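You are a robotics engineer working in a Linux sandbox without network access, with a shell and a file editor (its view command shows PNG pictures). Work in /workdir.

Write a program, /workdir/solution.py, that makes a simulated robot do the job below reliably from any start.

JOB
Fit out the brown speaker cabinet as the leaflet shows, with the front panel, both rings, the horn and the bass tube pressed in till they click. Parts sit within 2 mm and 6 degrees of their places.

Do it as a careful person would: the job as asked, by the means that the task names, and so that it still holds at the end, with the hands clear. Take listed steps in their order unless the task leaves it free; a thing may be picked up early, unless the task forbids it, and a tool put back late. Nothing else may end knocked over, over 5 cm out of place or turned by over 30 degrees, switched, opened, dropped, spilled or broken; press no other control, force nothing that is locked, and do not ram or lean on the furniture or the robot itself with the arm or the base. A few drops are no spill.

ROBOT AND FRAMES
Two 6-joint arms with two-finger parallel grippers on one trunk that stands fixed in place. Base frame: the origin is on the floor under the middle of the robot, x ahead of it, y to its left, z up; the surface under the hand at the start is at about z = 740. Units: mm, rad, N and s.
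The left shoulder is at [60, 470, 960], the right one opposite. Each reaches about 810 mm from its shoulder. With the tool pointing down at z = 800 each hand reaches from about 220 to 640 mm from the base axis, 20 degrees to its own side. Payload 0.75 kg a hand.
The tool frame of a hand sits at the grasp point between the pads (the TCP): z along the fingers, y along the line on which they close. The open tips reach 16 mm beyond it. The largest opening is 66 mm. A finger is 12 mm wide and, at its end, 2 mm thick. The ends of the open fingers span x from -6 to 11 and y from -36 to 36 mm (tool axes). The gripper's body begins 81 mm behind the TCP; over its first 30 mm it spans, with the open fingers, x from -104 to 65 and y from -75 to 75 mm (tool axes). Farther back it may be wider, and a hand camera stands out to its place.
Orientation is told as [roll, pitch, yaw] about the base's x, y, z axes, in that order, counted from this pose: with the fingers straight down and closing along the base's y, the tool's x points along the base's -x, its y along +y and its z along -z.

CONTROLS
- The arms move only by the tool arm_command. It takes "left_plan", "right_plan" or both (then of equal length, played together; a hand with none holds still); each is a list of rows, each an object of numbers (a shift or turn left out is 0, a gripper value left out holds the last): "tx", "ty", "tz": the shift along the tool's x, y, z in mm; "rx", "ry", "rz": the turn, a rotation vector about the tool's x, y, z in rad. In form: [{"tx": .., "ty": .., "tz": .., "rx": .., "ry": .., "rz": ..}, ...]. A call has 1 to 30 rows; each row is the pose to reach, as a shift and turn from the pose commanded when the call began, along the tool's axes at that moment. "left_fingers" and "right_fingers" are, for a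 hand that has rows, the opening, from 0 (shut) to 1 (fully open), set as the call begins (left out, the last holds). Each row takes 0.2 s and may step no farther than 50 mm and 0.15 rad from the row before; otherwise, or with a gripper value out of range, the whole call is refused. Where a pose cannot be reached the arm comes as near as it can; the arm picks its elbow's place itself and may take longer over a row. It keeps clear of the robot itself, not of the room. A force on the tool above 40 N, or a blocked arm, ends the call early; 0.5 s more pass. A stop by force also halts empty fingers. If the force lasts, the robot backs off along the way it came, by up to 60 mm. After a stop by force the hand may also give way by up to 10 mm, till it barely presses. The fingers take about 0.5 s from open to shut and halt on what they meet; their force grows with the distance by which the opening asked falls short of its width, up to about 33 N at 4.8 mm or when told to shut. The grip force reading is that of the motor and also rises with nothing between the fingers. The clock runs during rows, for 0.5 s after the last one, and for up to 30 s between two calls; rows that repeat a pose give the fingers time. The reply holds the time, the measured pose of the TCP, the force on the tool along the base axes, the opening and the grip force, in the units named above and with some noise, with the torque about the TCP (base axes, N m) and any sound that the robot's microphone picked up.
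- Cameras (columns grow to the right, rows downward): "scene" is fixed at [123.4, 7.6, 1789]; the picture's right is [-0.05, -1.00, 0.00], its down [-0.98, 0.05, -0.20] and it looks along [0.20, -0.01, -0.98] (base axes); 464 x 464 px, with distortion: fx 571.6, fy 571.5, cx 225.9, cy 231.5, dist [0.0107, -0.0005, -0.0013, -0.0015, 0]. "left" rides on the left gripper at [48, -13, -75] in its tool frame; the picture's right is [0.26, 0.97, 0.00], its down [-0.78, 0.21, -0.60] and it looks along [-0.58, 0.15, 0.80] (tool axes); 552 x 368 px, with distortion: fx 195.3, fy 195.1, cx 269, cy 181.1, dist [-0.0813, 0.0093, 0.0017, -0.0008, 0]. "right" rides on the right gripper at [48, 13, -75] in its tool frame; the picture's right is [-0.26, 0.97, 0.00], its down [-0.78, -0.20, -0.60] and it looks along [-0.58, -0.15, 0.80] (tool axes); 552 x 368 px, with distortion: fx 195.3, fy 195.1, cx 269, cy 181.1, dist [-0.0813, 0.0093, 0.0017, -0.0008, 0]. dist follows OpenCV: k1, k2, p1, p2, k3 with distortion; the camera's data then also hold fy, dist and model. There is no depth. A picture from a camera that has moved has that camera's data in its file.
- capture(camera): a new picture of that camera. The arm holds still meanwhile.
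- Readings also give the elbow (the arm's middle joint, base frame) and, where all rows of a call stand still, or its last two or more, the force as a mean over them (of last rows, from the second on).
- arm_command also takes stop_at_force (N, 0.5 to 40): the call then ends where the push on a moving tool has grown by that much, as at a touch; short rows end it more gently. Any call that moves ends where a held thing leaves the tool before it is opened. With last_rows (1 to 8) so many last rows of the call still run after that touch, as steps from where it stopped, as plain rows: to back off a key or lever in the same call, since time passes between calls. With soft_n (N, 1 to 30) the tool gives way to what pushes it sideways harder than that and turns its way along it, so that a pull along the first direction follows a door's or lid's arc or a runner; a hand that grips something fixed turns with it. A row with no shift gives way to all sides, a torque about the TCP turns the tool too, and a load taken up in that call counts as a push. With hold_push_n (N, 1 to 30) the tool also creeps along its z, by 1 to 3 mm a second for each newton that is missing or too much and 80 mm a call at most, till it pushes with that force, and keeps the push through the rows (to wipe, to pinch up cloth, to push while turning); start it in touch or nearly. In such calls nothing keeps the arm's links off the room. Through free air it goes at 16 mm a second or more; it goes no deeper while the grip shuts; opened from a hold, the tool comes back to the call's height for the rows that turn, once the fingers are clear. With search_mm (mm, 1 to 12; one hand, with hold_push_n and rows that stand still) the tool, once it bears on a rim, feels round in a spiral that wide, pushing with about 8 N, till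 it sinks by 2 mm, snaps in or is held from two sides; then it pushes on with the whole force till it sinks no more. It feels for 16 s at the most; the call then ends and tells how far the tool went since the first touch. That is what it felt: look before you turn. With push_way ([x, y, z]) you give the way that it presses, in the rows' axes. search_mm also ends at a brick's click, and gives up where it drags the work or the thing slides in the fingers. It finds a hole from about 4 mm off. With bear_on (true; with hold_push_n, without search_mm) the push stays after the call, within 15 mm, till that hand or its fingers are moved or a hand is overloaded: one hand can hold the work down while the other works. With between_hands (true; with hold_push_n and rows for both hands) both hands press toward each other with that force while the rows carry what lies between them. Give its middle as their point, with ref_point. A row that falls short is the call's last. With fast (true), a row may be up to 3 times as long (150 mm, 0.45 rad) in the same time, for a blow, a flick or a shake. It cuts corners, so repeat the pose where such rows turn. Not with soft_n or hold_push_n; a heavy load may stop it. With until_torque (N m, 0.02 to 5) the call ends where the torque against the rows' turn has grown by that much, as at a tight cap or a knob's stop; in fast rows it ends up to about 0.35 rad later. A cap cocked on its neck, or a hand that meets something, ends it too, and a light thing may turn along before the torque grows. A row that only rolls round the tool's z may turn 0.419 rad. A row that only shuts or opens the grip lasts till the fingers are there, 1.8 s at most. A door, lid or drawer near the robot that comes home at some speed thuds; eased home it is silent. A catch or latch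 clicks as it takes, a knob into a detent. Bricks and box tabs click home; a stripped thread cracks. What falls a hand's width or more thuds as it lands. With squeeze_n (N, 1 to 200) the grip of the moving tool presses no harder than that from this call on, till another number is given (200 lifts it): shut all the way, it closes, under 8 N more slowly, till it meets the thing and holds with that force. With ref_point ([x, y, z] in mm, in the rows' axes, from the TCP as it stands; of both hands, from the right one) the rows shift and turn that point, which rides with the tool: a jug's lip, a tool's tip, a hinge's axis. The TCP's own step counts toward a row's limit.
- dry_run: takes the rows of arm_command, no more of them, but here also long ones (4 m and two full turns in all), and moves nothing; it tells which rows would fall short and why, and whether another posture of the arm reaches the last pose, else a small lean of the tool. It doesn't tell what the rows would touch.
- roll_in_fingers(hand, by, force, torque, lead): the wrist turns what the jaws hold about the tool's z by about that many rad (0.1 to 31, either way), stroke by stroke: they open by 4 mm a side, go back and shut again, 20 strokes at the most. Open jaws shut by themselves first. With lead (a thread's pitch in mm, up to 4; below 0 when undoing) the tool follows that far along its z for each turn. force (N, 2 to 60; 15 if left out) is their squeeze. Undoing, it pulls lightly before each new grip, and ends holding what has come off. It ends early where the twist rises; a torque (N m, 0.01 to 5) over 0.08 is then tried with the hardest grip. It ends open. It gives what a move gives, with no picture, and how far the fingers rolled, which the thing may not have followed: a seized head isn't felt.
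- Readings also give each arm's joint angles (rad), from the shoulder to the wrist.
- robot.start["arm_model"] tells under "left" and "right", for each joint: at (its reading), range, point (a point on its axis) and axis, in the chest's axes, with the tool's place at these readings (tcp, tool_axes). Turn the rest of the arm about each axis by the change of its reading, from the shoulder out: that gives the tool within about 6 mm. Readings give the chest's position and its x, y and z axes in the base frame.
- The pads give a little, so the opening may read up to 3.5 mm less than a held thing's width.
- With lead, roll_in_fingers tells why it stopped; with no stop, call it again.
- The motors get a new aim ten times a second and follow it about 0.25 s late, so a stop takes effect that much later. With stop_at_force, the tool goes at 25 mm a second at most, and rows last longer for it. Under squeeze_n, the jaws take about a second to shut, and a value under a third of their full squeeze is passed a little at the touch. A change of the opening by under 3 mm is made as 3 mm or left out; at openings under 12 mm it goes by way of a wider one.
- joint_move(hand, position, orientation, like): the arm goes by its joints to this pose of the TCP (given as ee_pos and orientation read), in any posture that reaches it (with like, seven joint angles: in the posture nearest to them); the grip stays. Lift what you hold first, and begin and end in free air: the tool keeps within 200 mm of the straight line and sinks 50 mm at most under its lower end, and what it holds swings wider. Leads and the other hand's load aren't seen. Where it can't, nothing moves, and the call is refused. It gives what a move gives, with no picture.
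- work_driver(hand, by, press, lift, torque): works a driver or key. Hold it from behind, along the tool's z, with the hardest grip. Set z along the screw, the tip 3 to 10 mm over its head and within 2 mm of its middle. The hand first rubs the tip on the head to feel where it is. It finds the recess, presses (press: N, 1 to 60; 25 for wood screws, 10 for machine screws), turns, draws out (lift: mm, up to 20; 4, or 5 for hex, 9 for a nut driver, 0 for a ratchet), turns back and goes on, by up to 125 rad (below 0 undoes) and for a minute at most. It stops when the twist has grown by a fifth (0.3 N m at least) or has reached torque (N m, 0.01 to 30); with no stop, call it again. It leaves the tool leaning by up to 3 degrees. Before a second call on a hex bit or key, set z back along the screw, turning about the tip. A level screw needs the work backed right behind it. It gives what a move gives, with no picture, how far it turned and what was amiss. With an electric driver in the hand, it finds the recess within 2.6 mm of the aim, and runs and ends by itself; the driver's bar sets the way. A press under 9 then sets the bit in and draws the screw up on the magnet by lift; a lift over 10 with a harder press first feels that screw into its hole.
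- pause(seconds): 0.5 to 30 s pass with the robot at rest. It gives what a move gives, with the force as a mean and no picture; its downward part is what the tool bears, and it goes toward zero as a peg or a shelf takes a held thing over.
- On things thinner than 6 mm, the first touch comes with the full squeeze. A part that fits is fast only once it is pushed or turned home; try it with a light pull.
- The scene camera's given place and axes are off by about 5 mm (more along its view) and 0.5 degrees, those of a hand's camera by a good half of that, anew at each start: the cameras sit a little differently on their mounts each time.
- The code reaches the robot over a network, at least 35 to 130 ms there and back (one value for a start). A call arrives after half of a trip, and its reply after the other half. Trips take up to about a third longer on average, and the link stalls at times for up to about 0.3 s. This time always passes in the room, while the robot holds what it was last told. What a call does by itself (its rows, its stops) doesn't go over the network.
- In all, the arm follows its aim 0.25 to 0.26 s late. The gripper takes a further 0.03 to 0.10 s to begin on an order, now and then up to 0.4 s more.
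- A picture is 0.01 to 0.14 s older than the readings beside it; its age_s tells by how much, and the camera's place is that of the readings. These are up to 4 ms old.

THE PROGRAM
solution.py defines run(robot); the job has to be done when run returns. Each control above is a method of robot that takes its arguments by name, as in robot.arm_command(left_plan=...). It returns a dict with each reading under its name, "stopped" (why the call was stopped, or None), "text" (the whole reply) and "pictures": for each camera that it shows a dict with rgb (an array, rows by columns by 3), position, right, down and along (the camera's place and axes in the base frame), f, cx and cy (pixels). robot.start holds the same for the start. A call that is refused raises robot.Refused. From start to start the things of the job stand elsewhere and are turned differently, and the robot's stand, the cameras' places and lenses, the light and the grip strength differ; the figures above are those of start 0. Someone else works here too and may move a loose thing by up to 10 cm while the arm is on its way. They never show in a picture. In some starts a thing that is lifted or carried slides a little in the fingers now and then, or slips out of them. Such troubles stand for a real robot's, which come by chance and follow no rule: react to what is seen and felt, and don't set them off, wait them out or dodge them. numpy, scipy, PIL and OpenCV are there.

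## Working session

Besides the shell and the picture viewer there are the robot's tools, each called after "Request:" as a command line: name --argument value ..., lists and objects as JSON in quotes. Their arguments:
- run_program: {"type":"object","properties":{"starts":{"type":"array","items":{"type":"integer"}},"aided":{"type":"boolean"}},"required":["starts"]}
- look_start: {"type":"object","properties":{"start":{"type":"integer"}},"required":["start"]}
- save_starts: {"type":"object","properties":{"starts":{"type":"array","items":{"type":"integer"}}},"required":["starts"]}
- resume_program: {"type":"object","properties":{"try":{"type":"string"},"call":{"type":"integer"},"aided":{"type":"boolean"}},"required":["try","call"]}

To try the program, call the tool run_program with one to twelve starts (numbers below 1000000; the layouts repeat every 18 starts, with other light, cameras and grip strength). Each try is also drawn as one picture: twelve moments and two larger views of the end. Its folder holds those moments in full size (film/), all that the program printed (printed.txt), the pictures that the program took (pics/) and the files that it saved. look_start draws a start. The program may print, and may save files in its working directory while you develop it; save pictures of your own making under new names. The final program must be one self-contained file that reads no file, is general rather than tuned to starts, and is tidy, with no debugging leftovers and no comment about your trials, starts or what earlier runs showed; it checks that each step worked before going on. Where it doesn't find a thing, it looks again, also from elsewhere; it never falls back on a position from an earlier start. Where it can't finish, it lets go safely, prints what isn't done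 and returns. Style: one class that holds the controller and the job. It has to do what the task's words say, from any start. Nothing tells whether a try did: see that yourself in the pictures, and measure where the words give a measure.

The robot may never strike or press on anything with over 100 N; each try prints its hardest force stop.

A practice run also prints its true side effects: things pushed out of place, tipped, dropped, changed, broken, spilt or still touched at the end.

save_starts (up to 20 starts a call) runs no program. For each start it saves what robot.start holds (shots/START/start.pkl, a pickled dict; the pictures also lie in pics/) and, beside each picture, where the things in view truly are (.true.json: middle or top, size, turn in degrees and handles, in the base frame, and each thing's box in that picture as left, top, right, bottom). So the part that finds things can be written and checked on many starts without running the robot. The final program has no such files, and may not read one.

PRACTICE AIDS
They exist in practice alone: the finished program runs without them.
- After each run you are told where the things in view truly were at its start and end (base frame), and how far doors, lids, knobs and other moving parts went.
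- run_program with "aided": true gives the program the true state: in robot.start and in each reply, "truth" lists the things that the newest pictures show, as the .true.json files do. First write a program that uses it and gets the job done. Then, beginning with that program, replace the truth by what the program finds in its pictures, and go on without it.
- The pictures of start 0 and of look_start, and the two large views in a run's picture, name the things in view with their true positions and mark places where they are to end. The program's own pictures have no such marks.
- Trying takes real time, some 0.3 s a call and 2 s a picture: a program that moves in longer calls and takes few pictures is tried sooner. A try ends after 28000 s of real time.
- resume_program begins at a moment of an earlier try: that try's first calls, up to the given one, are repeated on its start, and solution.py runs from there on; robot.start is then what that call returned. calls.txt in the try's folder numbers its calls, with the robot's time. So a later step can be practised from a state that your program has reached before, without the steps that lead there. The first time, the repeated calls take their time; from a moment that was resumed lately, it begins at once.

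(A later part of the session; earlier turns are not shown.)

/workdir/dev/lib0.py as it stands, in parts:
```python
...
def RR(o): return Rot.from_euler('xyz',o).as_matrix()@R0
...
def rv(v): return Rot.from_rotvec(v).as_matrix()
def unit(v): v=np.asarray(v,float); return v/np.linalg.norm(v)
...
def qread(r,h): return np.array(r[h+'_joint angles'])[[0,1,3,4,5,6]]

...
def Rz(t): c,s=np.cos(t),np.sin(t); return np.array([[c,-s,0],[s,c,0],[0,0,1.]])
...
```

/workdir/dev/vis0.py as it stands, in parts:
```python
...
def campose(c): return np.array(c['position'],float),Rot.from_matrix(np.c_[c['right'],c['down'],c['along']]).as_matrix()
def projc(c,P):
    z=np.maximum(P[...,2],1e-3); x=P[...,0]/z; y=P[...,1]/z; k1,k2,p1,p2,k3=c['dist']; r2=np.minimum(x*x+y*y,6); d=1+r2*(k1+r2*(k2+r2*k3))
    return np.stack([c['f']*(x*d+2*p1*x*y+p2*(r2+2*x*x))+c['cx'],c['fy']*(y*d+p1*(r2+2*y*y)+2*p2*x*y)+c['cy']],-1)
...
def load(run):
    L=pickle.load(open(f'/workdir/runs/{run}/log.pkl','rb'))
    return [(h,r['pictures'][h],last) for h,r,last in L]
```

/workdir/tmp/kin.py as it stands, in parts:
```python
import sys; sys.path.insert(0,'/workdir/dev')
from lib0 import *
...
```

View /workdir/tmp/a.png

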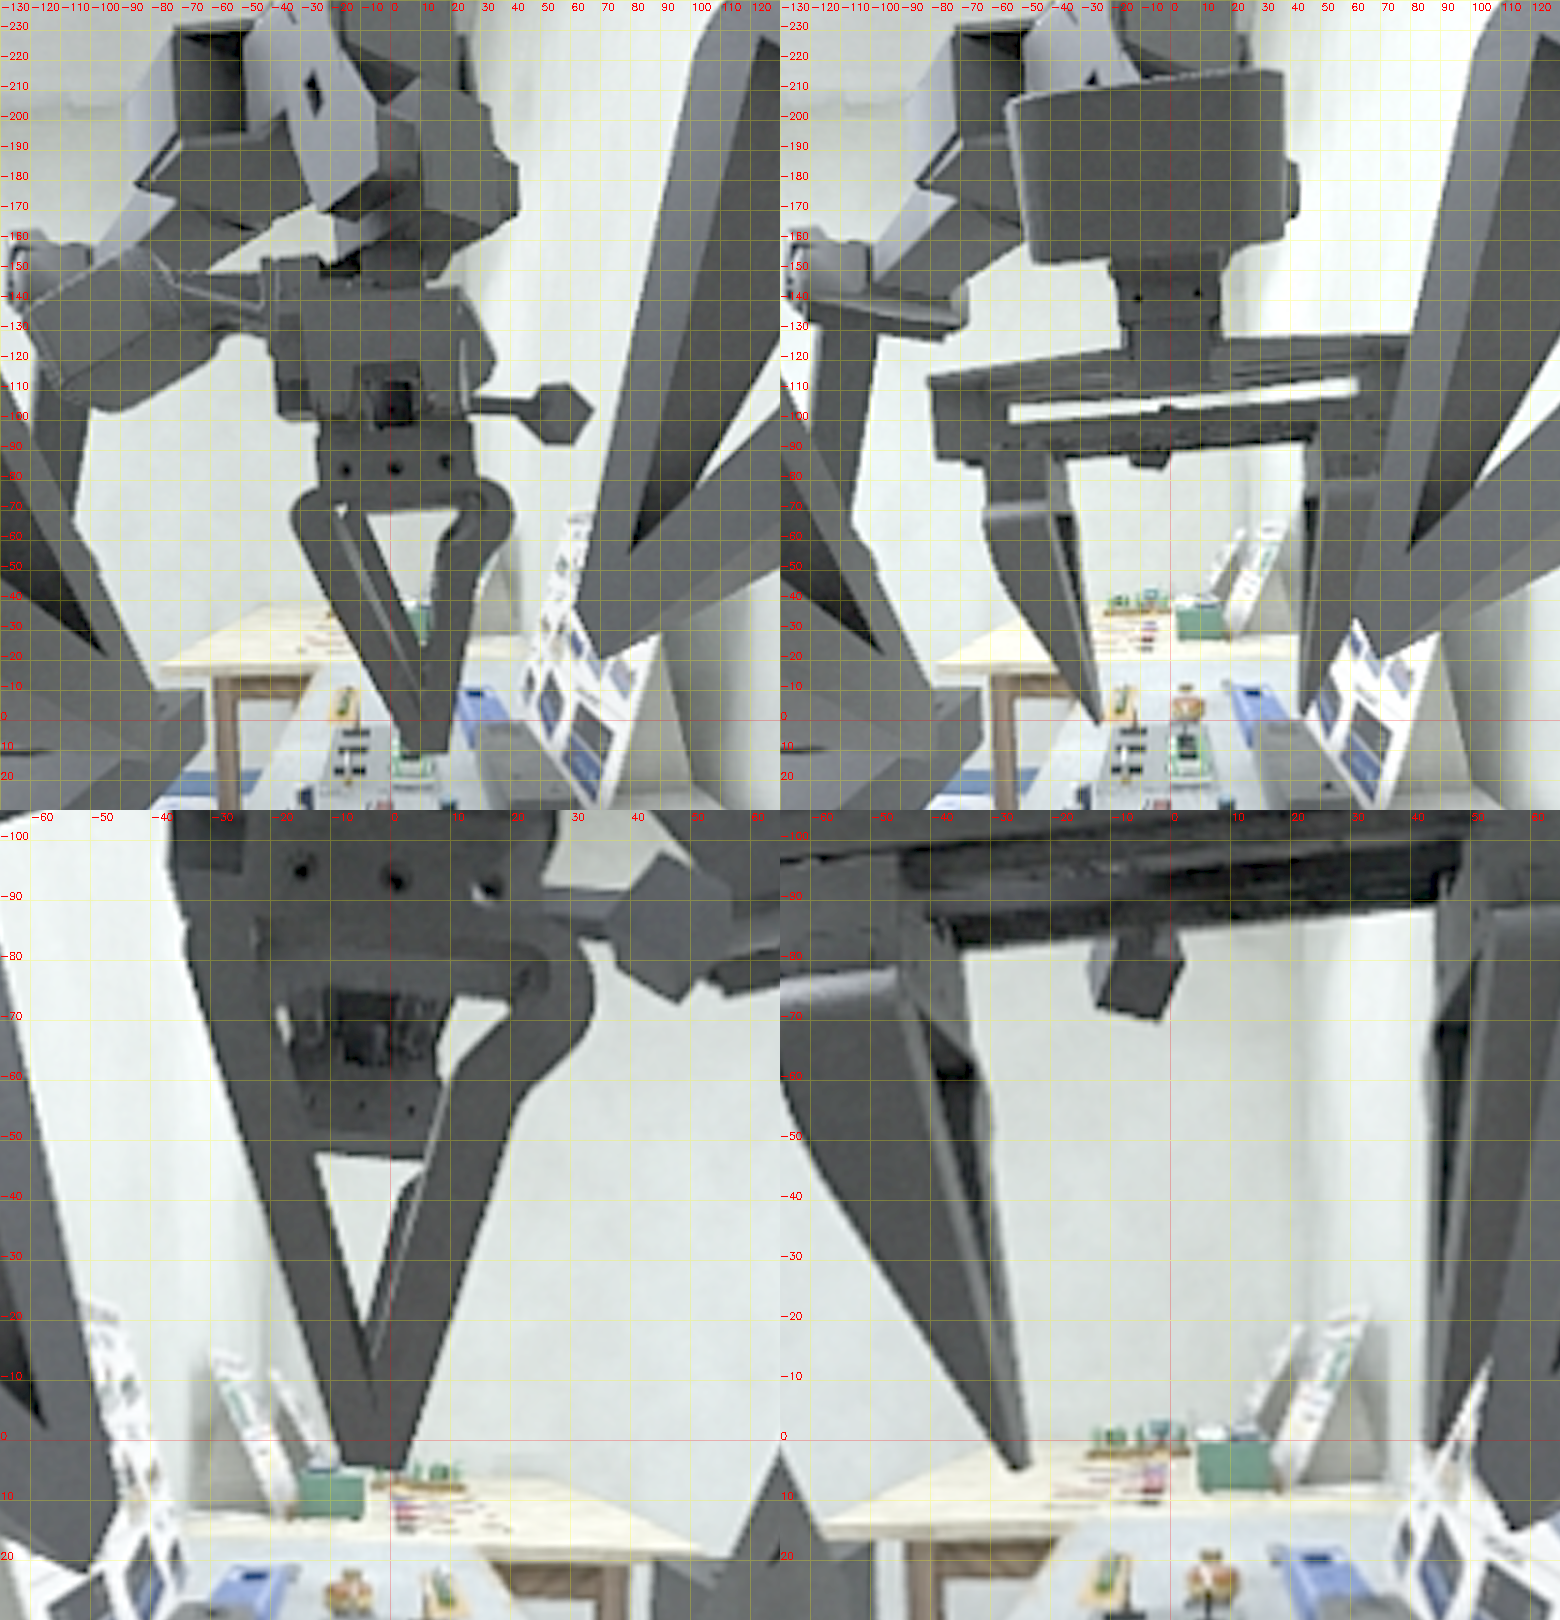

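```bash
cd /workdir; cat > tmp/g.py <<'E'
import sys; sys.path.insert(0,'/workdir/dev')
from vis0 import *
L=load('006_start10')
ims=[]
for i in (0,2,4,7):
    h,c,last=L[i]; print(h,last[h+'_width'])
    im=c['rgb'][:,:,::-1]; im=(255*(im/255.)**.55).astype(np.uint8)
    im=cv2.resize(im[100:368,100:452],None,fx=2.3,fy=2.3,interpolation=cv2.INTER_CUBIC)
    for x in range(100,452,20): cv2.putText(im,str(x),(int((x-100+.5)*2.3),10),0,.3,(0,0,255)); cv2.line(im,(int((x-100+.5)*2.3),12),(int((x-100+.5)*2.3),18),(0,0,255))
    for y in range(100,368,20): cv2.putText(im,str(y),(8,int((y-100+.5)*2.3)),0,.3,(0,0,255)); cv2.line(im,(0,int((y-100+.5)*2.3)),(6,int((y-100+.5)*2.3)),(0,0,255))
    ims.append(im)
cv2.imwrite('tmp/a.png',np.vstack([np.hstack(ims[:2]),np.hstack(ims[2:])]))
E
python3 tmp/g.py
```

```text
right 66.1
right 33.1
right 0.0
left 33.1
```

View /workdir/tmp/a.png

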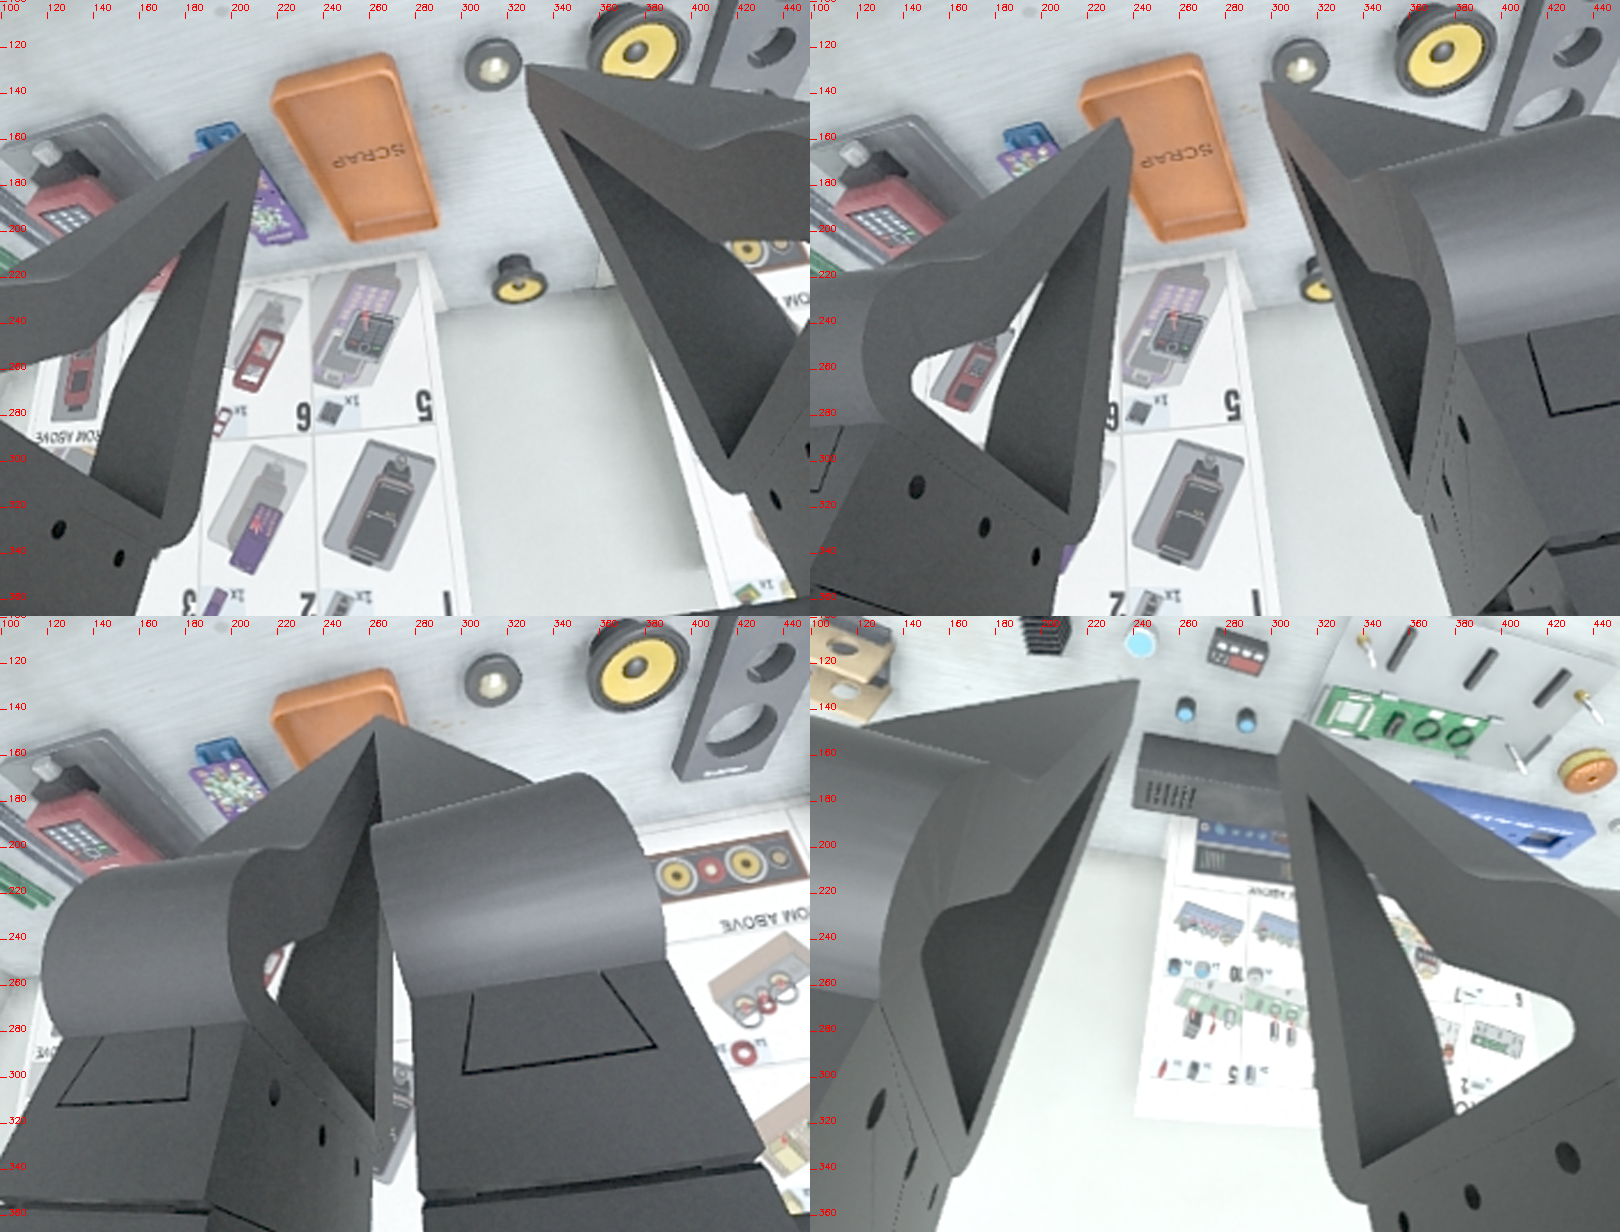

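```bash
cd /workdir; cat > dev/fit0.py <<'E'
from vis0 import *
from scipy.spatial import ConvexHull, cKDTree
def T(R=np.eye(3),p=(0,0,0)):
    M=np.eye(4); M[:3,:3]=R; M[:3,3]=p; return M
inv=np.linalg.inv
def ap(M,P): return P@M[:3,:3].T+M[:3,3]
def expm(x): return T(rv(x[3:]),x[:3])
def logm(M): return np.r_[M[:3,3],Rot.from_matrix(M[:3,:3]).as_rotvec()]
def hull(P):
    e=ConvexHull(P).equations; return e[np.unique(np.round(e,4),axis=0,return_index=True)[1]]
def boxpts(x,y,z): return np.array([[a,b,c] for a in x for b in y for c in z],float)
def box(x,y,z): return hull(boxpts(x,y,z))
def blocked(eye,P,solid,grow):
    a=solid[:,:3]@eye+solid[:,3]-grow; b=(P-eye)@solid[:,:3].T
    with np.errstate(divide='ignore',invalid='ignore'): t=-a/b
    lo=np.where(b<0,t,0).max(1); hi=np.where(b>0,t,1).min(1)
    return np.maximum(lo,0)<np.minimum(hi,1)
def seg(a,b,step=3,trim=1.5):
    a,b=np.array(a,float),np.array(b,float); L=np.linalg.norm(b-a); t=(b-a)/L
    s=np.linspace(trim,L-trim,max(2,int(L/step)))
    return a+s[:,None]*t,np.tile(t,(len(s),1))
def circ(r,z,c=(0,0),n=48):
    a=np.arange(n)*2*np.pi/n
    return np.c_[c[0]+r*np.cos(a),c[1]+r*np.sin(a),np.full(n,z)],np.c_[-np.sin(a),np.cos(a),0*a]
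def finger_solids(w):
    out=[]
    for s in(1,-1):
        prof=[(16.5,-3,8,0,2.5),(-45,-21,26,0,26),(-58,-24,37,0,27),(-72,-26,37,0,28)]
        out.append(hull(np.array([[x,s*(w/2+y),z] for z,x0,x1,y0,y1 in prof[:2] for x in(x0,x1) for y in(y0,y1)],float)))
        out.append(hull(np.array([[x,s*(w/2+y),z] for z,x0,x1,y0,y1 in prof[1:] for x in(x0,x1) for y in(y0,y1)],float)))
    return out
def prep(c):
    if 'img' not in c: c['img']=cv2.GaussianBlur(c['rgb'].astype(np.float32),(0,0),0.6)
    return c['img']
def measure(c,uv,n,R,chan=None,pol=None):
    """offset along n of the best edge"""
    s=np.arange(-R-1,R+1.01,.5); t=np.c_[-n[:,1],n[:,0]]
    img=prep(c) if chan is None else chan
    prof=0
    for k in(-1,0,1):
        m=(uv[:,None]+s[None,:,None]*n[:,None]+k*t[:,None]).astype(np.float32)
        prof=prof+cv2.remap(img,m[...,0],m[...,1],cv2.INTER_CUBIC,borderMode=cv2.BORDER_REPLICATE)/3
    d=prof[:,2:]-prof[:,:-2]; s=s[1:-1]
    g=np.linalg.norm(d,axis=2) if d.ndim==3 else (np.abs(d) if pol is None else np.maximum(d*pol[:,None],0))
    pk=np.zeros_like(g); pk[:,1:-1]=np.where((g[:,1:-1]>=g[:,2:])&(g[:,1:-1]>g[:,:-2]),g[:,1:-1],0)
    i=np.clip((np.sqrt(pk)*np.exp(-.5*(s/R)**2)).argmax(1),1,len(s)-2); k=np.arange(len(i))
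    a,b,cc=g[k,i-1],g[k,i],g[k,i+1]
    return s[i]+.25*(a-cc)/np.minimum(a-2*b+cc,-1e-6),pk[k,i]
def pixnorm(c,Pc,Tc):
    uv=projc(c,Pc); t=projc(c,Pc+.2*Tc)-uv; L=np.linalg.norm(t,axis=1,keepdims=True); t/=L+1e-9
    return uv,np.c_[-t[:,1],t[:,0]]
def inview(c,uv,Pc,m=4):
    H,W=c['rgb'].shape[:2]
    return (Pc[:,2]>20)&(uv[:,0]>m)&(uv[:,0]<W-1-m)&(uv[:,1]>m)&(uv[:,1]<H-1-m)
def jac(c,M,P,n):
    uv=projc(c,ap(M,P)); J=[]
    for k in range(6):
        x=np.zeros(6); x[k]=e=(.05 if k<3 else 5e-4)
        J.append(((projc(c,ap(M@expm(x),P))-uv)*n).sum(1)/e)
    return np.array(J).T
def mount(h,c,last):
    p,R=campose(c); return inv(T(RR(last[h+'_orientation']),last[h+'_ee_pos']))@T(R,p)
def draw(c,uv,sc=2,col=(0,255,0),im=None):
    if im is None: im=cv2.resize((255*(c['rgb'][:,:,::-1]/255.)**.7).astype(np.uint8),None,fx=sc,fy=sc,interpolation=cv2.INTER_CUBIC)
    for u in uv: cv2.circle(im,tuple(np.round(((u+.5)*sc-.5)*16).astype(int)),12,col,-1,cv2.LINE_AA,4)
    return im
E
cat > tmp/cab1.py <<'E'
import sys; sys.path.insert(0,'/workdir/dev')
from fit0 import *
L=[x for x in load('006_start10') if x[0]!='scene']
L=L[10:46]+L[57:]
CAB=T(Rz(np.radians(8)),[421,-96,740])
def edges(a=116,b=38,H=62,t=8):
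    E=[]
    for s in(1,-1):
        E+=[seg((-a,s*b,H),(a,s*b,H)),seg((s*a,-b,H),(s*a,b,H)),seg((-a,s*b,0),(a,s*b,0)),seg((s*a,-b,0),(s*a,b,0))]
        E+=[seg((s*a,k*b,0),(s*a,k*b,H)) for k in(1,-1)]
    return E
E=edges(); P=np.vstack([e[0] for e in E]); Tn=np.vstack([e[1] for e in E])
S=box((-116,116),(-38,38),(0,62))
out=[];ims=[]
for idx,(h,c,last) in enumerate(L):
    p,R=campose(c); M0=inv(T(R,p))@CAB; M=M0.copy(); mt=mount(h,c,last)
    f=prep(c); warm=((f[...,0]-f[...,2])/(f.sum(2)+40)*300).astype(np.float32)
    for Rr in(25,20,14,10,6,4,3,2,2):
        eye=inv(M)[:3,3]; Pc=ap(M,P); uv,n=pixnorm(c,Pc,Tn@M[:3,:3].T)
        ok=inview(c,uv,Pc)&~blocked(eye,P,S,-.5)
        for fs in finger_solids(last[h+'_width']): ok&=~blocked(mt[:3,3],ap(mt,Pc),fs,3)
        # silhouette only
        ray=(P-eye); sil=~blocked(eye,eye+ray*3,S,-.5); ok&=sil
        cen=projc(c,ap(M,np.array([0,0,31.]))); pol=np.sign(((cen-uv)*n).sum(1))
        d,g=measure(c,uv[ok],n[ok],Rr,*((warm,pol[ok]) if Rr>3 else ()))
        J=jac(c,M,P[ok],n[ok]); x=np.zeros(6)
        for it in range(6):
            r=d-J@x; w=(g>3)/(1+(r/(Rr*.3))**2)**2
            x=np.linalg.solve(J.T@(w[:,None]*J)+np.diag([1e-3]*3+[10]*3)*Rr,J.T@(w*d))
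        M=M@expm(x)
    true=CAB@inv(M); e=logm(inv(T(R,p)@inv(mt))@true@inv(mt))
    print(idx,h,ok.sum(),np.mean(np.abs(r)<.7).round(2),np.median(np.abs(r)).round(2),'tool err',e[:3].round(1),np.degrees(e[3:]).round(1),qread(last,h).round(2))
    out.append(M)
    if idx%6==0: ims.append(draw(c,projc(c,ap(M,P[ok])),1,im=draw(c,projc(c,ap(M0,P[ok])),1,(0,0,255))))
pickle.dump(out,open('tmp/cabposes.pkl','wb'))
cv2.imwrite('tmp/a.png',np.vstack([np.hstack(ims[i:i+3]) for i in(0,3,6)]))
E
python3 tmp/cab1.py
```

```text
0 right 128 0.95 0.04 tool err [32.5  2.9 -0.2] [ -9.  -14.4   7.9] [ 0.93  0.69  1.29 -0.45  1.13  0.02]
1 right 175 0.94 0.04 tool err [ -1.9   4.5 -15.5] [5.4 6.2 1.1] [ 0.7   0.52  1.35  0.18  1.2  -0.38]
2 right 116 0.96 0.06 tool err [-14.5   4.7   2.8] [ 2.2 -1.7  0.3] [ 0.96  0.56  1.52 -0.43  0.93  1.09]
3 right 154 0.97 0.05 tool err [-3.1  4.3 -6.3] [ 4.4  4.3 -0.2] [ 0.99  0.49  1.52 -0.34  1.1  -0.12]
4 right 148 0.95 0.06 tool err [-5.2 -5.9 -0.7] [2.9 2.3 1.9] [ 0.57  0.76  1.1   0.45  1.43 -0.2 ]
5 right 236 0.75 0.26 tool err [ 9.2  6.  -6. ] [ 5.6 -1.1  3. ] [ 0.94  0.55  1.31 -0.16  1.36 -0.01]
6 right 220 0.97 0.08 tool err [-0.9  0.2 -3.7] [ 2.8 -1.7  2.9] [ 1.01  0.87  0.76 -0.19  1.73  0.8 ]
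7 right 257 0.91 0.06 tool err [-10.5  -8.3  -5.2] [-1.5 -2.7  2.7] [ 1.08  0.61  1.37 -0.42  1.27  0.82]
8 right 155 0.86 0.07 tool err [-5.6 -3.3  2.1] [1.9 1.9 0.2] [ 0.61  0.45  1.65  0.39  0.86 -0.14]
9 right 262 0.47 0.8 tool err [ -1.4 -20.7 -23.7] [-18.    9.6   0.5] [ 0.7   0.93  0.7   0.11  1.7  -1.34]
10 right 239 0.85 0.11 tool err [ 1.6 -1.4 -8.4] [4.2 1.1 1.4] [0.69 0.45 1.48 0.26 1.25 0.16]
11 right 166 0.96 0.07 tool err [-2.   2.9  0.2] [-1.2  1.8 -0.7] [ 0.66  0.29  1.88  0.12  0.45 -1.41]
12 right 176 1.0 0.05 tool err [  7.8   4.1 -11. ] [ 3.4 -1.3  2. ] [0.56 0.67 1.15 0.49 1.42 0.8 ]
13 right 177 0.97 0.12 tool err [0.8 2.2 1.1] [-0.5  2.8 -0.4] [ 0.68  0.34  1.83  0.24  0.64 -1.08]
14 right 149 0.64 0.23 tool err [-20.2   6.5  -6.2] [-4.  11.3  3.2] [0.68 0.76 1.13 0.21 1.22 1.27]
15 right 180 0.63 0.37 tool err [15.5 19.   6.9] [  4.1 -15.5   7.3] [ 0.97  0.7   1.24 -0.39  1.26 -0.75]
16 right 255 0.57 0.51 tool err [-11.5   2.1 -12.7] [ 3.9 13.7 -0.1] [ 0.79  0.58  1.38 -0.1   1.04 -0.8 ]
17 right 175 0.49 0.76 tool err [ 14.2 -37.8 -17.3] [-16.    3.2  -2.8] [ 0.77  0.81  0.88 -0.05  1.57 -1.31]
18 right 270 0.89 0.06 tool err [-6.6 18.7 -9.6] [10.1  3.6 -4.7] [ 0.86  0.17  2.09 -0.16  0.4   0.56]
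19 right 203 1.0 0.07 tool err [-0.5  5.9 -3.4] [-0.9 -2.6  1.1] [ 1.09  0.51  1.48 -0.4   1.12  2.02]
20 right 199 0.73 0.15 tool err [ -8.5  -7.6 -11. ] [-0.7  6.5  1.3] [ 0.57  0.55  1.54  0.5   1.1  -0.33]
21 right 265 0.95 0.08 tool err [-16.3  -0.9 -14.8] [ 0.8 13.2 -0.2] [ 0.87  0.39  1.54 -0.1   1.14 -0.93]
22 right 146 0.94 0.09 tool err [-8.2  0.3 -8.3] [ 2.   8.7 -0.2] [ 0.98  0.6   1.31 -0.38  1.27 -0.69]
23 right 324 0.96 0.08 tool err [ 1.   7.7 -2. ] [7.5 2.6 0.4] [0.7  0.38 1.7  0.36 0.92 0.1 ]
24 right 164 0.98 0.07 tool err [ 2.9 -0.6 -1.2] [-0.3  3.1  0.5] [ 0.8   0.55  1.47 -0.07  0.98 -1.29]
25 right 140 0.72 0.19 tool err [ -2.   -5.2 -12.7] [1.6 6.1 3.5] [ 0.65  0.97  0.76  0.28  1.67 -0.3 ]
26 right 202 0.97 0.07 tool err [-1.4  6.4 -3.2] [ 1.2 -3.1  0.7] [ 1.13  0.48  1.55 -0.41  1.09  1.58]
27 right 143 0.71 0.1 tool err [ -2.6 -10.7  -6.6] [-2.   4.9  2.4] [ 0.78  0.92  0.71  0.01  1.74 -0.45]
28 right 219 0.99 0.05 tool err [-3.   0.6 -3.1] [-1.4 -0.7  1.2] [ 0.95  0.39  1.63 -0.2   0.95  1.56]
29 right 250 0.43 0.93 tool err [-26.8  12.7  -8.8] [ 8.7 11.7  4.6] [0.54 0.69 1.19 0.46 1.31 0.66]
30 right 194 0.99 0.06 tool err [1.  2.9 0.4] [ 0.9  1.4 -0.7] [ 0.86  0.16  2.09 -0.12  0.42 -0.2 ]
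31 right 165 0.76 0.11 tool err [ -1.  -31.8   1.9] [-14.7   5.7  -0.3] [ 0.65  0.54  1.44  0.2   1.03 -1.62]
32 right 168 0.71 0.14 tool err [-4.  -8.8 -4.6] [-2.6  7.2  2.1] [ 0.6   0.76  1.08  0.33  1.38 -0.81]
33 right 219 0.98 0.09 tool err [-12.6   0.   -0.4] [ 5.2 -0.5  1.7] [ 0.85  0.76  1.08 -0.02  1.37  0.56]
34 right 186 0.98 0.1 tool err [-0.2  2.8  0.4] [ 0.7  2.6 -0.5] [ 0.7   0.34  1.79  0.04  0.62 -0.76]
35 right 183 0.81 0.23 tool err [ 3.3 -5.9 -3.3] [-2.9  4.   3. ] [ 0.68  0.9   0.73  0.17  1.75 -1.24]
36 left 152 0.96 0.07 tool err [-7.9 -8.2  4. ] [-0.9 -1.3  4.7] [ 0.98  0.74  1.18  0.07  0.72 -0.09]
37 left 205 0.8 0.12 tool err [11.2 -3.8 -0.5] [-1.2 -9.5  0.3] [ 1.17  0.87  0.81 -0.37  1.24 -0.02]
38 left 169 0.9 0.08 tool err [ 4.4  2.1 -5. ] [ 4.8 -6.4  0.4] [ 1.22  0.98  0.66 -0.44  1.27  0.82]
39 left 186 0.97 0.08 tool err [ -6.6 -10.    1.4] [-0.2 -2.4  4.3] [ 1.13  0.69  1.24 -0.31  0.84  0.48]
40 left 165 0.87 0.13 tool err [-1.9 -7.5 -1.7] [-0.9 -2.2  4.1] [1.04 0.82 1.   0.06 0.95 0.62]
41 left 202 0.84 0.09 tool err [ -6.5 -11.1 -14. ] [-3.3  0.4  5.1] [ 1.23  0.85  0.87 -0.31  1.22  0.65]
42 left 201 1.0 0.09 tool err [-10.3  -3.5   5.8] [-2.2  0.7  3.8] [ 0.9   0.89  0.7   0.17  1.33 -0.89]
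43 left 119 0.79 0.13 tool err [-19.5  -1.7   5.8] [-1.9  1.5  5.9] [ 1.06  0.89  0.9  -0.38  0.97  0.1 ]
44 left 209 0.97 0.12 tool err [-0.2 -5.6  3.7] [ 1.5 -4.2  4.1] [1.06 0.69 1.27 0.04 0.72 0.3 ]
45 left 228 0.94 0.1 tool err [-11.4  -4.6   4. ] [-1.8 -1.3  4.7] [ 1.02  0.49  1.61  0.04  0.49 -0.85]
46 left 156 0.83 0.09 tool err [-12.3  -4.1   4.8] [ 0.2 -2.2  4.2] [ 1.07  0.73  1.1  -0.28  0.95  0.78]
47 left 191 0.98 0.07 tool err [-7.7 -7.   4.7] [-2.  -1.1  3.9] [ 0.99  0.89  0.74  0.07  1.29 -0.08]
48 left 179 0.99 0.06 tool err [-12.5  -1.3   0.6] [-2.2 -0.2  4.1] [ 1.07  0.82  0.92 -0.28  1.11 -0.82]
49 left 191 0.94 0.08 tool err [-10.9  -5.4   4.3] [-2.   0.   4.6] [ 0.89  0.66  1.31  0.22  0.7  -1.  ]
```

View /workdir/tmp/a.png

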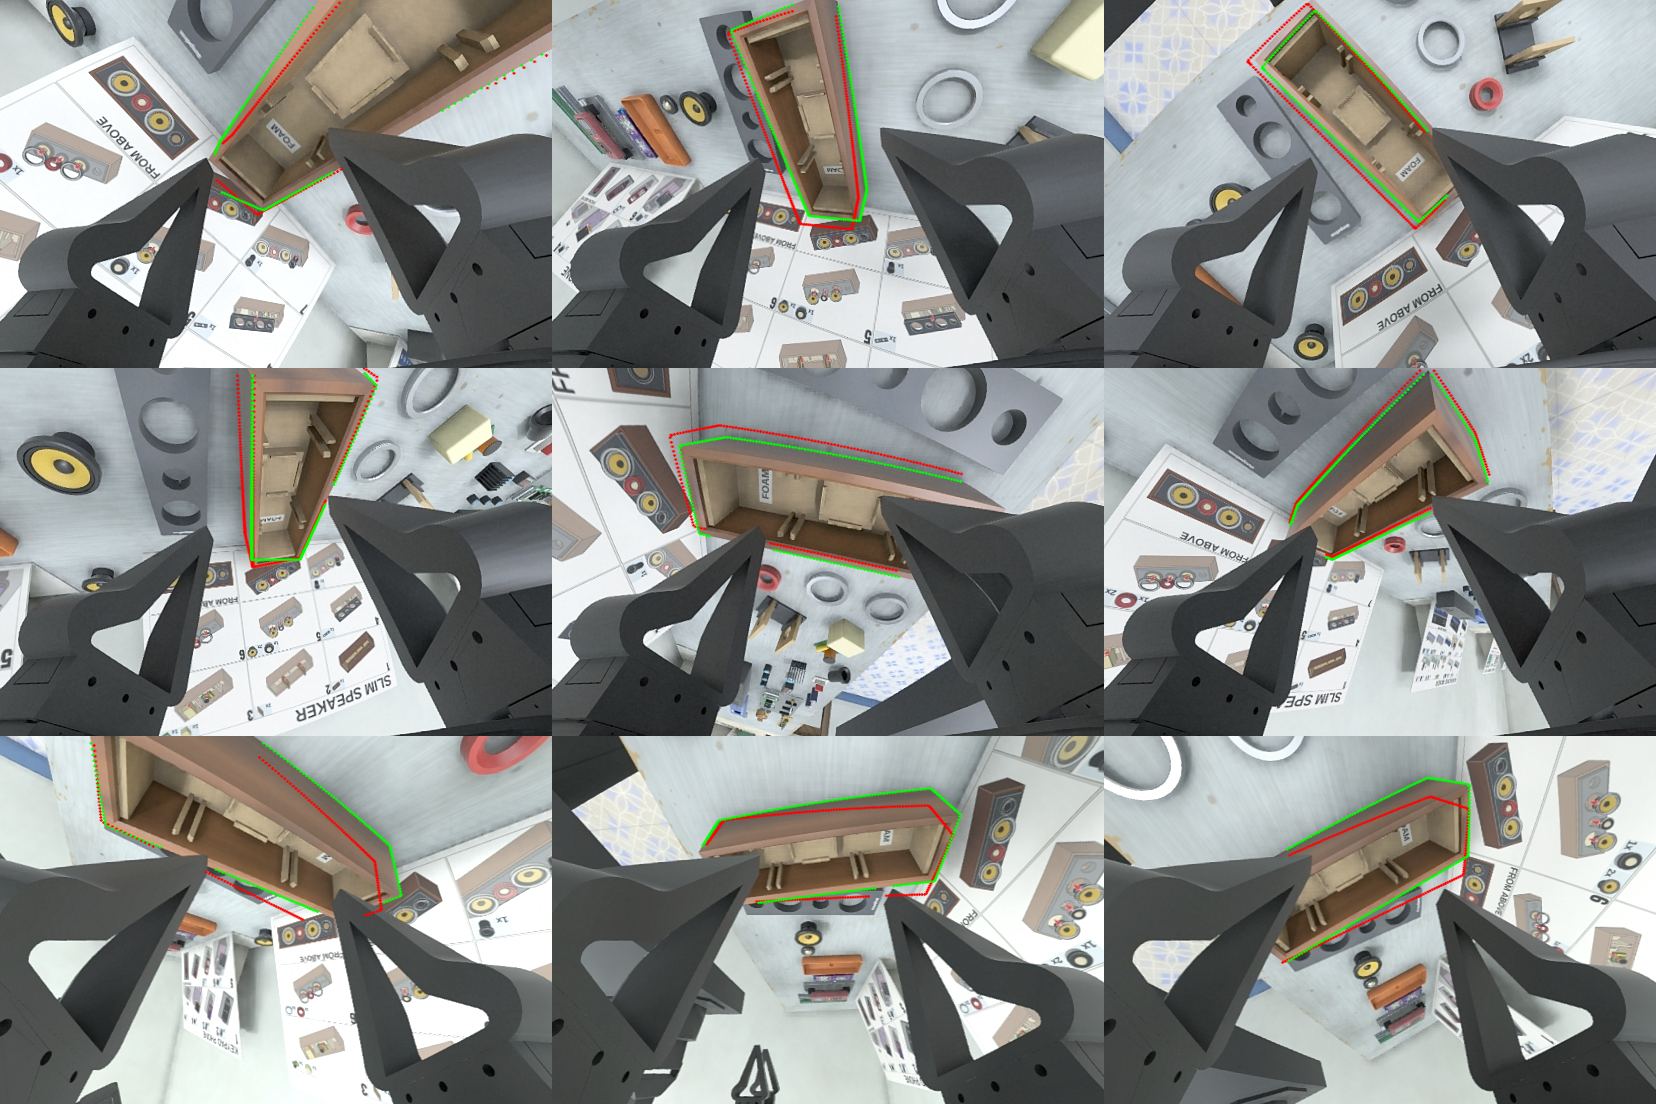

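```bash
cd /workdir; cat > dev/sfm.py <<'E'
from fit0 import *
import scipy.sparse as sp
from scipy.sparse.linalg import spsolve
from scipy.sparse.csgraph import connected_components
def K(c): return np.array([[c['f'],0,c['cx']],[0,c['fy'],c['cy']],[0,0,1]])
def rays(c,uv):
    x=cv2.undistortPointsIter(np.asarray(uv,np.float64).reshape(-1,1,2),K(c),np.array(c['dist']),None,None,(3,30,1e-8))[:,0]
    return np.c_[x,np.ones(len(x))]
def fmask(h,c,last,grow=4):
    H,W=c['rgb'].shape[:2]; g=np.stack(np.meshgrid(np.arange(0,W,4),np.arange(0,H,4)),-1)
    mt=mount(h,c,last); P=ap(mt,rays(c,g.reshape(-1,2))*500); b=np.zeros(len(P),bool)
    for s in finger_solids(last[h+'_width'])+[box((-35,30),(-80,80),(-130,-70))]: b|=blocked(mt[:3,3],P,s,grow)
    return cv2.resize((~b.reshape(g.shape[:2])).astype(np.uint8)*255,(W,H),interpolation=cv2.INTER_NEAREST)
def triang(Ps,rs):
    A=np.zeros((3,3));b=np.zeros(3)
    for P,r in zip(Ps,rs):
        d=unit(P[:3,:3]@r); N=np.eye(3)-np.outer(d,d); A+=N; b+=N@P[:3,3]
    return np.linalg.solve(A+1e-9*np.eye(3),b),np.linalg.eigvalsh(A)[0]
def sfm(L):
    sift=cv2.SIFT_create(contrastThreshold=0.02,enable_precise_upscale=True); F=[]
    for h,c,last in L:
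        kp,d=sift.detectAndCompute(cv2.cvtColor(c['rgb'],cv2.COLOR_RGB2GRAY),fmask(h,c,last))
        uv=np.array([k.pt for k in kp]); keep=np.array([k.size<9 for k in kp]); d=np.sqrt(d/d.sum(1,keepdims=True))
        F.append((uv[keep],d[keep],rays(c,uv[keep])))
    P0=[T(campose(c)[1],campose(c)[0]) for h,c,last in L]; off=np.cumsum([0]+[len(f[0]) for f in F]); I=[];J=[]
    for i in range(len(L)):
        for j in range(i):
            S=F[i][1]@F[j][1].T; b=S.argmax(1); s=np.sort(S,1); ok=(S.argmax(0)[b]==np.arange(len(b)))&((1-s[:,-1])<.6*(1-s[:,-2]))
            a=np.where(ok)[0]; b=b[a]
            if len(a)<12: continue
            E,m=cv2.findEssentialMat(F[i][2][a,:2],F[j][2][b,:2],np.eye(3),cv2.USAC_MAGSAC,.999,.7/195)
            if m is None or m.sum()<12: continue
            m=m[:,0]>0; I+=list(a[m]+off[i]); J+=list(b[m]+off[j])
    n,lab=connected_components(sp.coo_matrix((np.ones(len(I)),(I,J)),shape=(off[-1],)*2),directed=False)
    img=np.repeat(np.arange(len(L)),np.diff(off)); UV=np.vstack([f[0] for f in F]); RY=np.vstack([f[2] for f in F])
    X=[];O=[]
    for t in np.where(np.bincount(lab)>=3)[0]:
        k=np.where(lab==t)[0]
        if len(set(img[k]))<len(k): continue
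        x,cond=triang([P0[i] for i in img[k]],RY[k])
        if cond<.01 or any(ap(inv(P0[i]),x)[2]<60 for i in img[k]) or np.linalg.norm(x-[400,0,800])>900: continue
        O+=[(img[q],len(X),*UV[q]) for q in k]; X.append(x)
    X=np.array(X);O=np.array(O);ci=O[:,0].astype(int);pi=O[:,1].astype(int);c=L[0][1];P=np.array(P0);m=len(O);nc=len(L)
    for it,sc in enumerate([20,20,10,10,5,5,3,2,2,1,1,1,.6,.6,.6,.6,.6,.6]):
        Pc=np.einsum('nji,nj->ni',P[ci,:3,:3],X[pi]-P[ci,:3,3]); u=projc(c,Pc); r=O[:,2:]-u
        D=np.stack([(projc(c,Pc+e*.01)-u)/.01 for e in np.eye(3)],-1)
        sk=np.stack([np.cross(Pc,e) for e in np.eye(3)],-1)
        Jc=np.concatenate([-D,D@sk],2); Jp=D@P[ci,:3,:3].transpose(0,2,1)
        w=1/(1+(r**2).sum(1)/sc**2)*(Pc[:,2]>30)
        rows=np.repeat(np.arange(2*m),9); cols=np.repeat(np.c_[ci[:,None]*6+np.arange(6),nc*6+pi[:,None]*3+np.arange(3)],2,0).ravel()
        A=sp.csr_matrix(((np.concatenate([Jc,Jp],2)*w[:,None,None]).ravel(),(rows,cols)),shape=(2*m,nc*6+len(X)*3))
        pw=np.r_[np.tile([1/20.]*3+[2]*3,nc)**2*.1,np.full(len(X)*3,1e-6)]
        pr=np.r_[np.concatenate([logm(inv(a)@b) for a,b in zip(P,P0)]),np.zeros(len(X)*3)]
        dx=spsolve((A.T@A+sp.diags(pw)).tocsc(),A.T@(r*w[:,None]).ravel()+pw*pr)
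        P=np.array([p@expm(d) for p,d in zip(P,dx[:nc*6].reshape(-1,6))]); X+=dx[nc*6:].reshape(-1,3)
    e=np.linalg.norm(r,axis=1); cnt=np.bincount(ci[e<.7],minlength=nc)
    print('pts',len(X),'obs',m,'median',np.median(e),'per image',cnt)
    return P,X,cnt
E
cat > tmp/s1.py <<'E'
import sys; sys.path.insert(0,'/workdir/dev')
from sfm import *
L=[x for x in load('006_start10') if x[0]!='scene']
L=L[10:46]+L[57:]
P,X,cnt=sfm(L)
pickle.dump((P,X,cnt),open('tmp/sfm10.pkl','wb'))
for (h,c,last),p,n in zip(L,P,cnt):
    mt=mount(h,c,last); e=logm(inv(T(RR(last[h+'_orientation']),last[h+'_ee_pos']))@p@inv(mt))
    print(h,n,e[:3].round(1),np.degrees(e[3:]).round(1),qread(last,h).round(2))
E
time python3 tmp/s1.py
```

```text
pts 704 obs 3816 median 0.2075005147495116 per image [67 64 44 69 33 55 54 56 52 46 20 86 33 68 26 67 75 68 37 67 30 83 66 35 58 35 69 61 74 30 54 49 42 19 74 49 64 80 75 87 56 69 54 67 65 69 60 64 76 56]
right 67 [-3.4 -1.3 -2.2] [1.8 0.1 1.3] [ 0.93  0.69  1.29 -0.45  1.13  0.02]
right 64 [ 2.7 -2.5  1.1] [1.1 1.7 1.2] [ 0.7   0.52  1.35  0.18  1.2  -0.38]
right 44 [-2.4  6.6 -0.7] [ 0.8 -0.9  0.8] [ 0.96  0.56  1.52 -0.43  0.93  1.09]
right 69 [-0.9 -1.9 -1.8] [1.9 0.3 1.2] [ 0.99  0.49  1.52 -0.34  1.1  -0.12]
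right 33 [ 1.  -3.4  3. ] [1.7 2.1 1.8] [ 0.57  0.76  1.1   0.45  1.43 -0.2 ]
right 55 [-0.3 -2.2 -2.3] [2.2 0.4 1.6] [ 0.94  0.55  1.31 -0.16  1.36 -0.01]
right 54 [-1.7  3.2 -5.9] [ 1.7 -1.1  2.8] [ 1.01  0.87  0.76 -0.19  1.73  0.8 ]
right 56 [-4.3  2.8 -6.4] [ 1.2 -1.3  1.7] [ 1.08  0.61  1.37 -0.42  1.27  0.82]
right 52 [ 3.9 -0.2  3.8] [0.7 1.8 0.5] [ 0.61  0.45  1.65  0.39  0.86 -0.14]
right 46 [ 6.1 -4.1 -1.2] [-0.7  2.4  2.4] [ 0.7   0.93  0.7   0.11  1.7  -1.34]
right 20 [ 2.2 -3.2  1.4] [1.7 0.7 1.1] [0.69 0.45 1.48 0.26 1.25 0.16]
right 86 [2.1 2.6 3.6] [-1.3  0.2  0.2] [ 0.66  0.29  1.88  0.12  0.45 -1.41]
right 33 [-3.1  0.5  2.3] [2.7 0.1 2. ] [0.56 0.67 1.15 0.49 1.42 0.8 ]
right 68 [4.5 2.4 3.6] [-0.8  1.   0.1] [ 0.68  0.34  1.83  0.24  0.64 -1.08]
right 26 [-0.   4.2  2.5] [ 1.6 -0.8  1.3] [0.68 0.76 1.13 0.21 1.22 1.27]
right 67 [ 1.3 -4.5 -3.5] [1.6 1.6 1.6] [ 0.97  0.7   1.24 -0.39  1.26 -0.75]
right 75 [ 2.  -2.9  0.4] [0.4 1.7 1. ] [ 0.79  0.58  1.38 -0.1   1.04 -0.8 ]
right 68 [ 5.6 -3.7 -1.9] [-0.2  2.3  2.2] [ 0.77  0.81  0.88 -0.05  1.57 -1.31]
right 37 [3.5 3.5 2.1] [-0.1  0.5  0.1] [ 0.86  0.17  2.09 -0.16  0.4   0.56]
right 67 [ 2.4  9.  -4.5] [-0.9 -1.5  1.4] [ 1.09  0.51  1.48 -0.4   1.12  2.02]
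right 30 [ 4.3 -2.3  3.8] [0.9 2.2 0.8] [ 0.57  0.55  1.54  0.5   1.1  -0.33]
right 83 [ 4.9 -3.  -1.6] [0.6 1.8 1.1] [ 0.87  0.39  1.54 -0.1   1.14 -0.93]
right 66 [ 2.2 -4.5 -3.6] [1.6 1.6 1.6] [ 0.98  0.6   1.31 -0.38  1.27 -0.69]
right 35 [ 4.1 -1.1  2.7] [1.1 1.3 0.5] [0.7  0.38 1.7  0.36 0.92 0.1 ]
right 58 [ 4.2 -2.2  0.6] [-0.3  1.6  0.7] [ 0.8   0.55  1.47 -0.07  0.98 -1.29]
right 35 [ 0.1 -2.5  1.4] [1.9 1.7 2.4] [ 0.65  0.97  0.76  0.28  1.67 -0.3 ]
right 69 [-0.9  7.6 -4.8] [-0.2 -1.6  1.2] [ 1.13  0.48  1.55 -0.41  1.09  1.58]
right 61 [ 0.5 -3.  -2.1] [1.5 1.8 2.7] [ 0.78  0.92  0.71  0.01  1.74 -0.45]
right 74 [ 0.7  5.4 -1.4] [ 0.2 -1.1  0.8] [ 0.95  0.39  1.63 -0.2   0.95  1.56]
right 30 [-2.1  0.1  3.3] [2.5 0.6 1.6] [0.54 0.69 1.19 0.46 1.31 0.66]
right 54 [3.4 3.8 2.2] [-0.1  0.5  0. ] [ 0.86  0.16  2.09 -0.12  0.42 -0.2 ]
right 49 [6.2 0.2 2.7] [-1.2  1.4  0.7] [ 0.65  0.54  1.44  0.2   1.03 -1.62]
right 42 [ 4.2 -3.   2.7] [0.5 2.4 1.6] [ 0.6   0.76  1.08  0.33  1.38 -0.81]
right 19 [-2.6  2.4 -1.6] [ 1.9 -0.   1.8] [ 0.85  0.76  1.08 -0.02  1.37  0.56]
right 74 [3.  1.  2.7] [-0.6  1.   0.2] [ 0.7   0.34  1.79  0.04  0.62 -0.76]
right 49 [ 5.5 -4.2 -1.3] [-0.6  2.6  2.7] [ 0.68  0.9   0.73  0.17  1.75 -1.24]
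left 64 [-4.9 -5.8  3.4] [-1.   0.1  4.6] [ 0.98  0.74  1.18  0.07  0.72 -0.09]
left 80 [-7.9 -5.6 -0.8] [-1.2 -0.4  4.3] [ 1.17  0.87  0.81 -0.37  1.24 -0.02]
left 75 [-2.9 -8.4 -1.6] [-0.4 -0.9  4.3] [ 1.22  0.98  0.66 -0.44  1.27  0.82]
left 87 [-4.7 -8.3 -0.3] [-0.5 -0.6  4.7] [ 1.13  0.69  1.24 -0.31  0.84  0.48]
left 56 [-1.3 -6.3  3.2] [-1.1 -0.5  4.3] [1.04 0.82 1.   0.06 0.95 0.62]
left 69 [-3.7 -8.3 -1.1] [-0.6 -0.8  4.3] [ 1.23  0.85  0.87 -0.31  1.22  0.65]
left 54 [-5.5 -1.2  4.1] [-1.1  1.4  3.7] [ 0.9   0.89  0.7   0.17  1.33 -0.89]
left 67 [-7.1 -6.5  1.2] [-1.1 -0.4  4.6] [ 1.06  0.89  0.9  -0.38  0.97  0.1 ]
left 65 [-2.6 -7.6  2.6] [-0.9 -0.2  4.6] [1.06 0.69 1.27 0.04 0.72 0.3 ]
left 69 [-9.4 -4.7  0.9] [-0.5  0.4  4.9] [ 1.02  0.49  1.61  0.04  0.49 -0.85]
left 60 [-2.9 -7.8  1. ] [-0.8 -1.   4.6] [ 1.07  0.73  1.1  -0.28  0.95  0.78]
left 64 [-5.  -4.1  3.1] [-1.6  0.1  3.9] [ 0.99  0.89  0.74  0.07  1.29 -0.08]
left 76 [-8.7 -1.4  0.5] [-1.1  0.5  4.4] [ 1.07  0.82  0.92 -0.28  1.11 -0.82]
left 56 [-6.2 -2.8  2.6] [-0.6  1.   4.6] [ 0.89  0.66  1.31  0.22  0.7  -1.  ]
real	0m28.271s
user	0m44.034s
sys	0m0.962s
```

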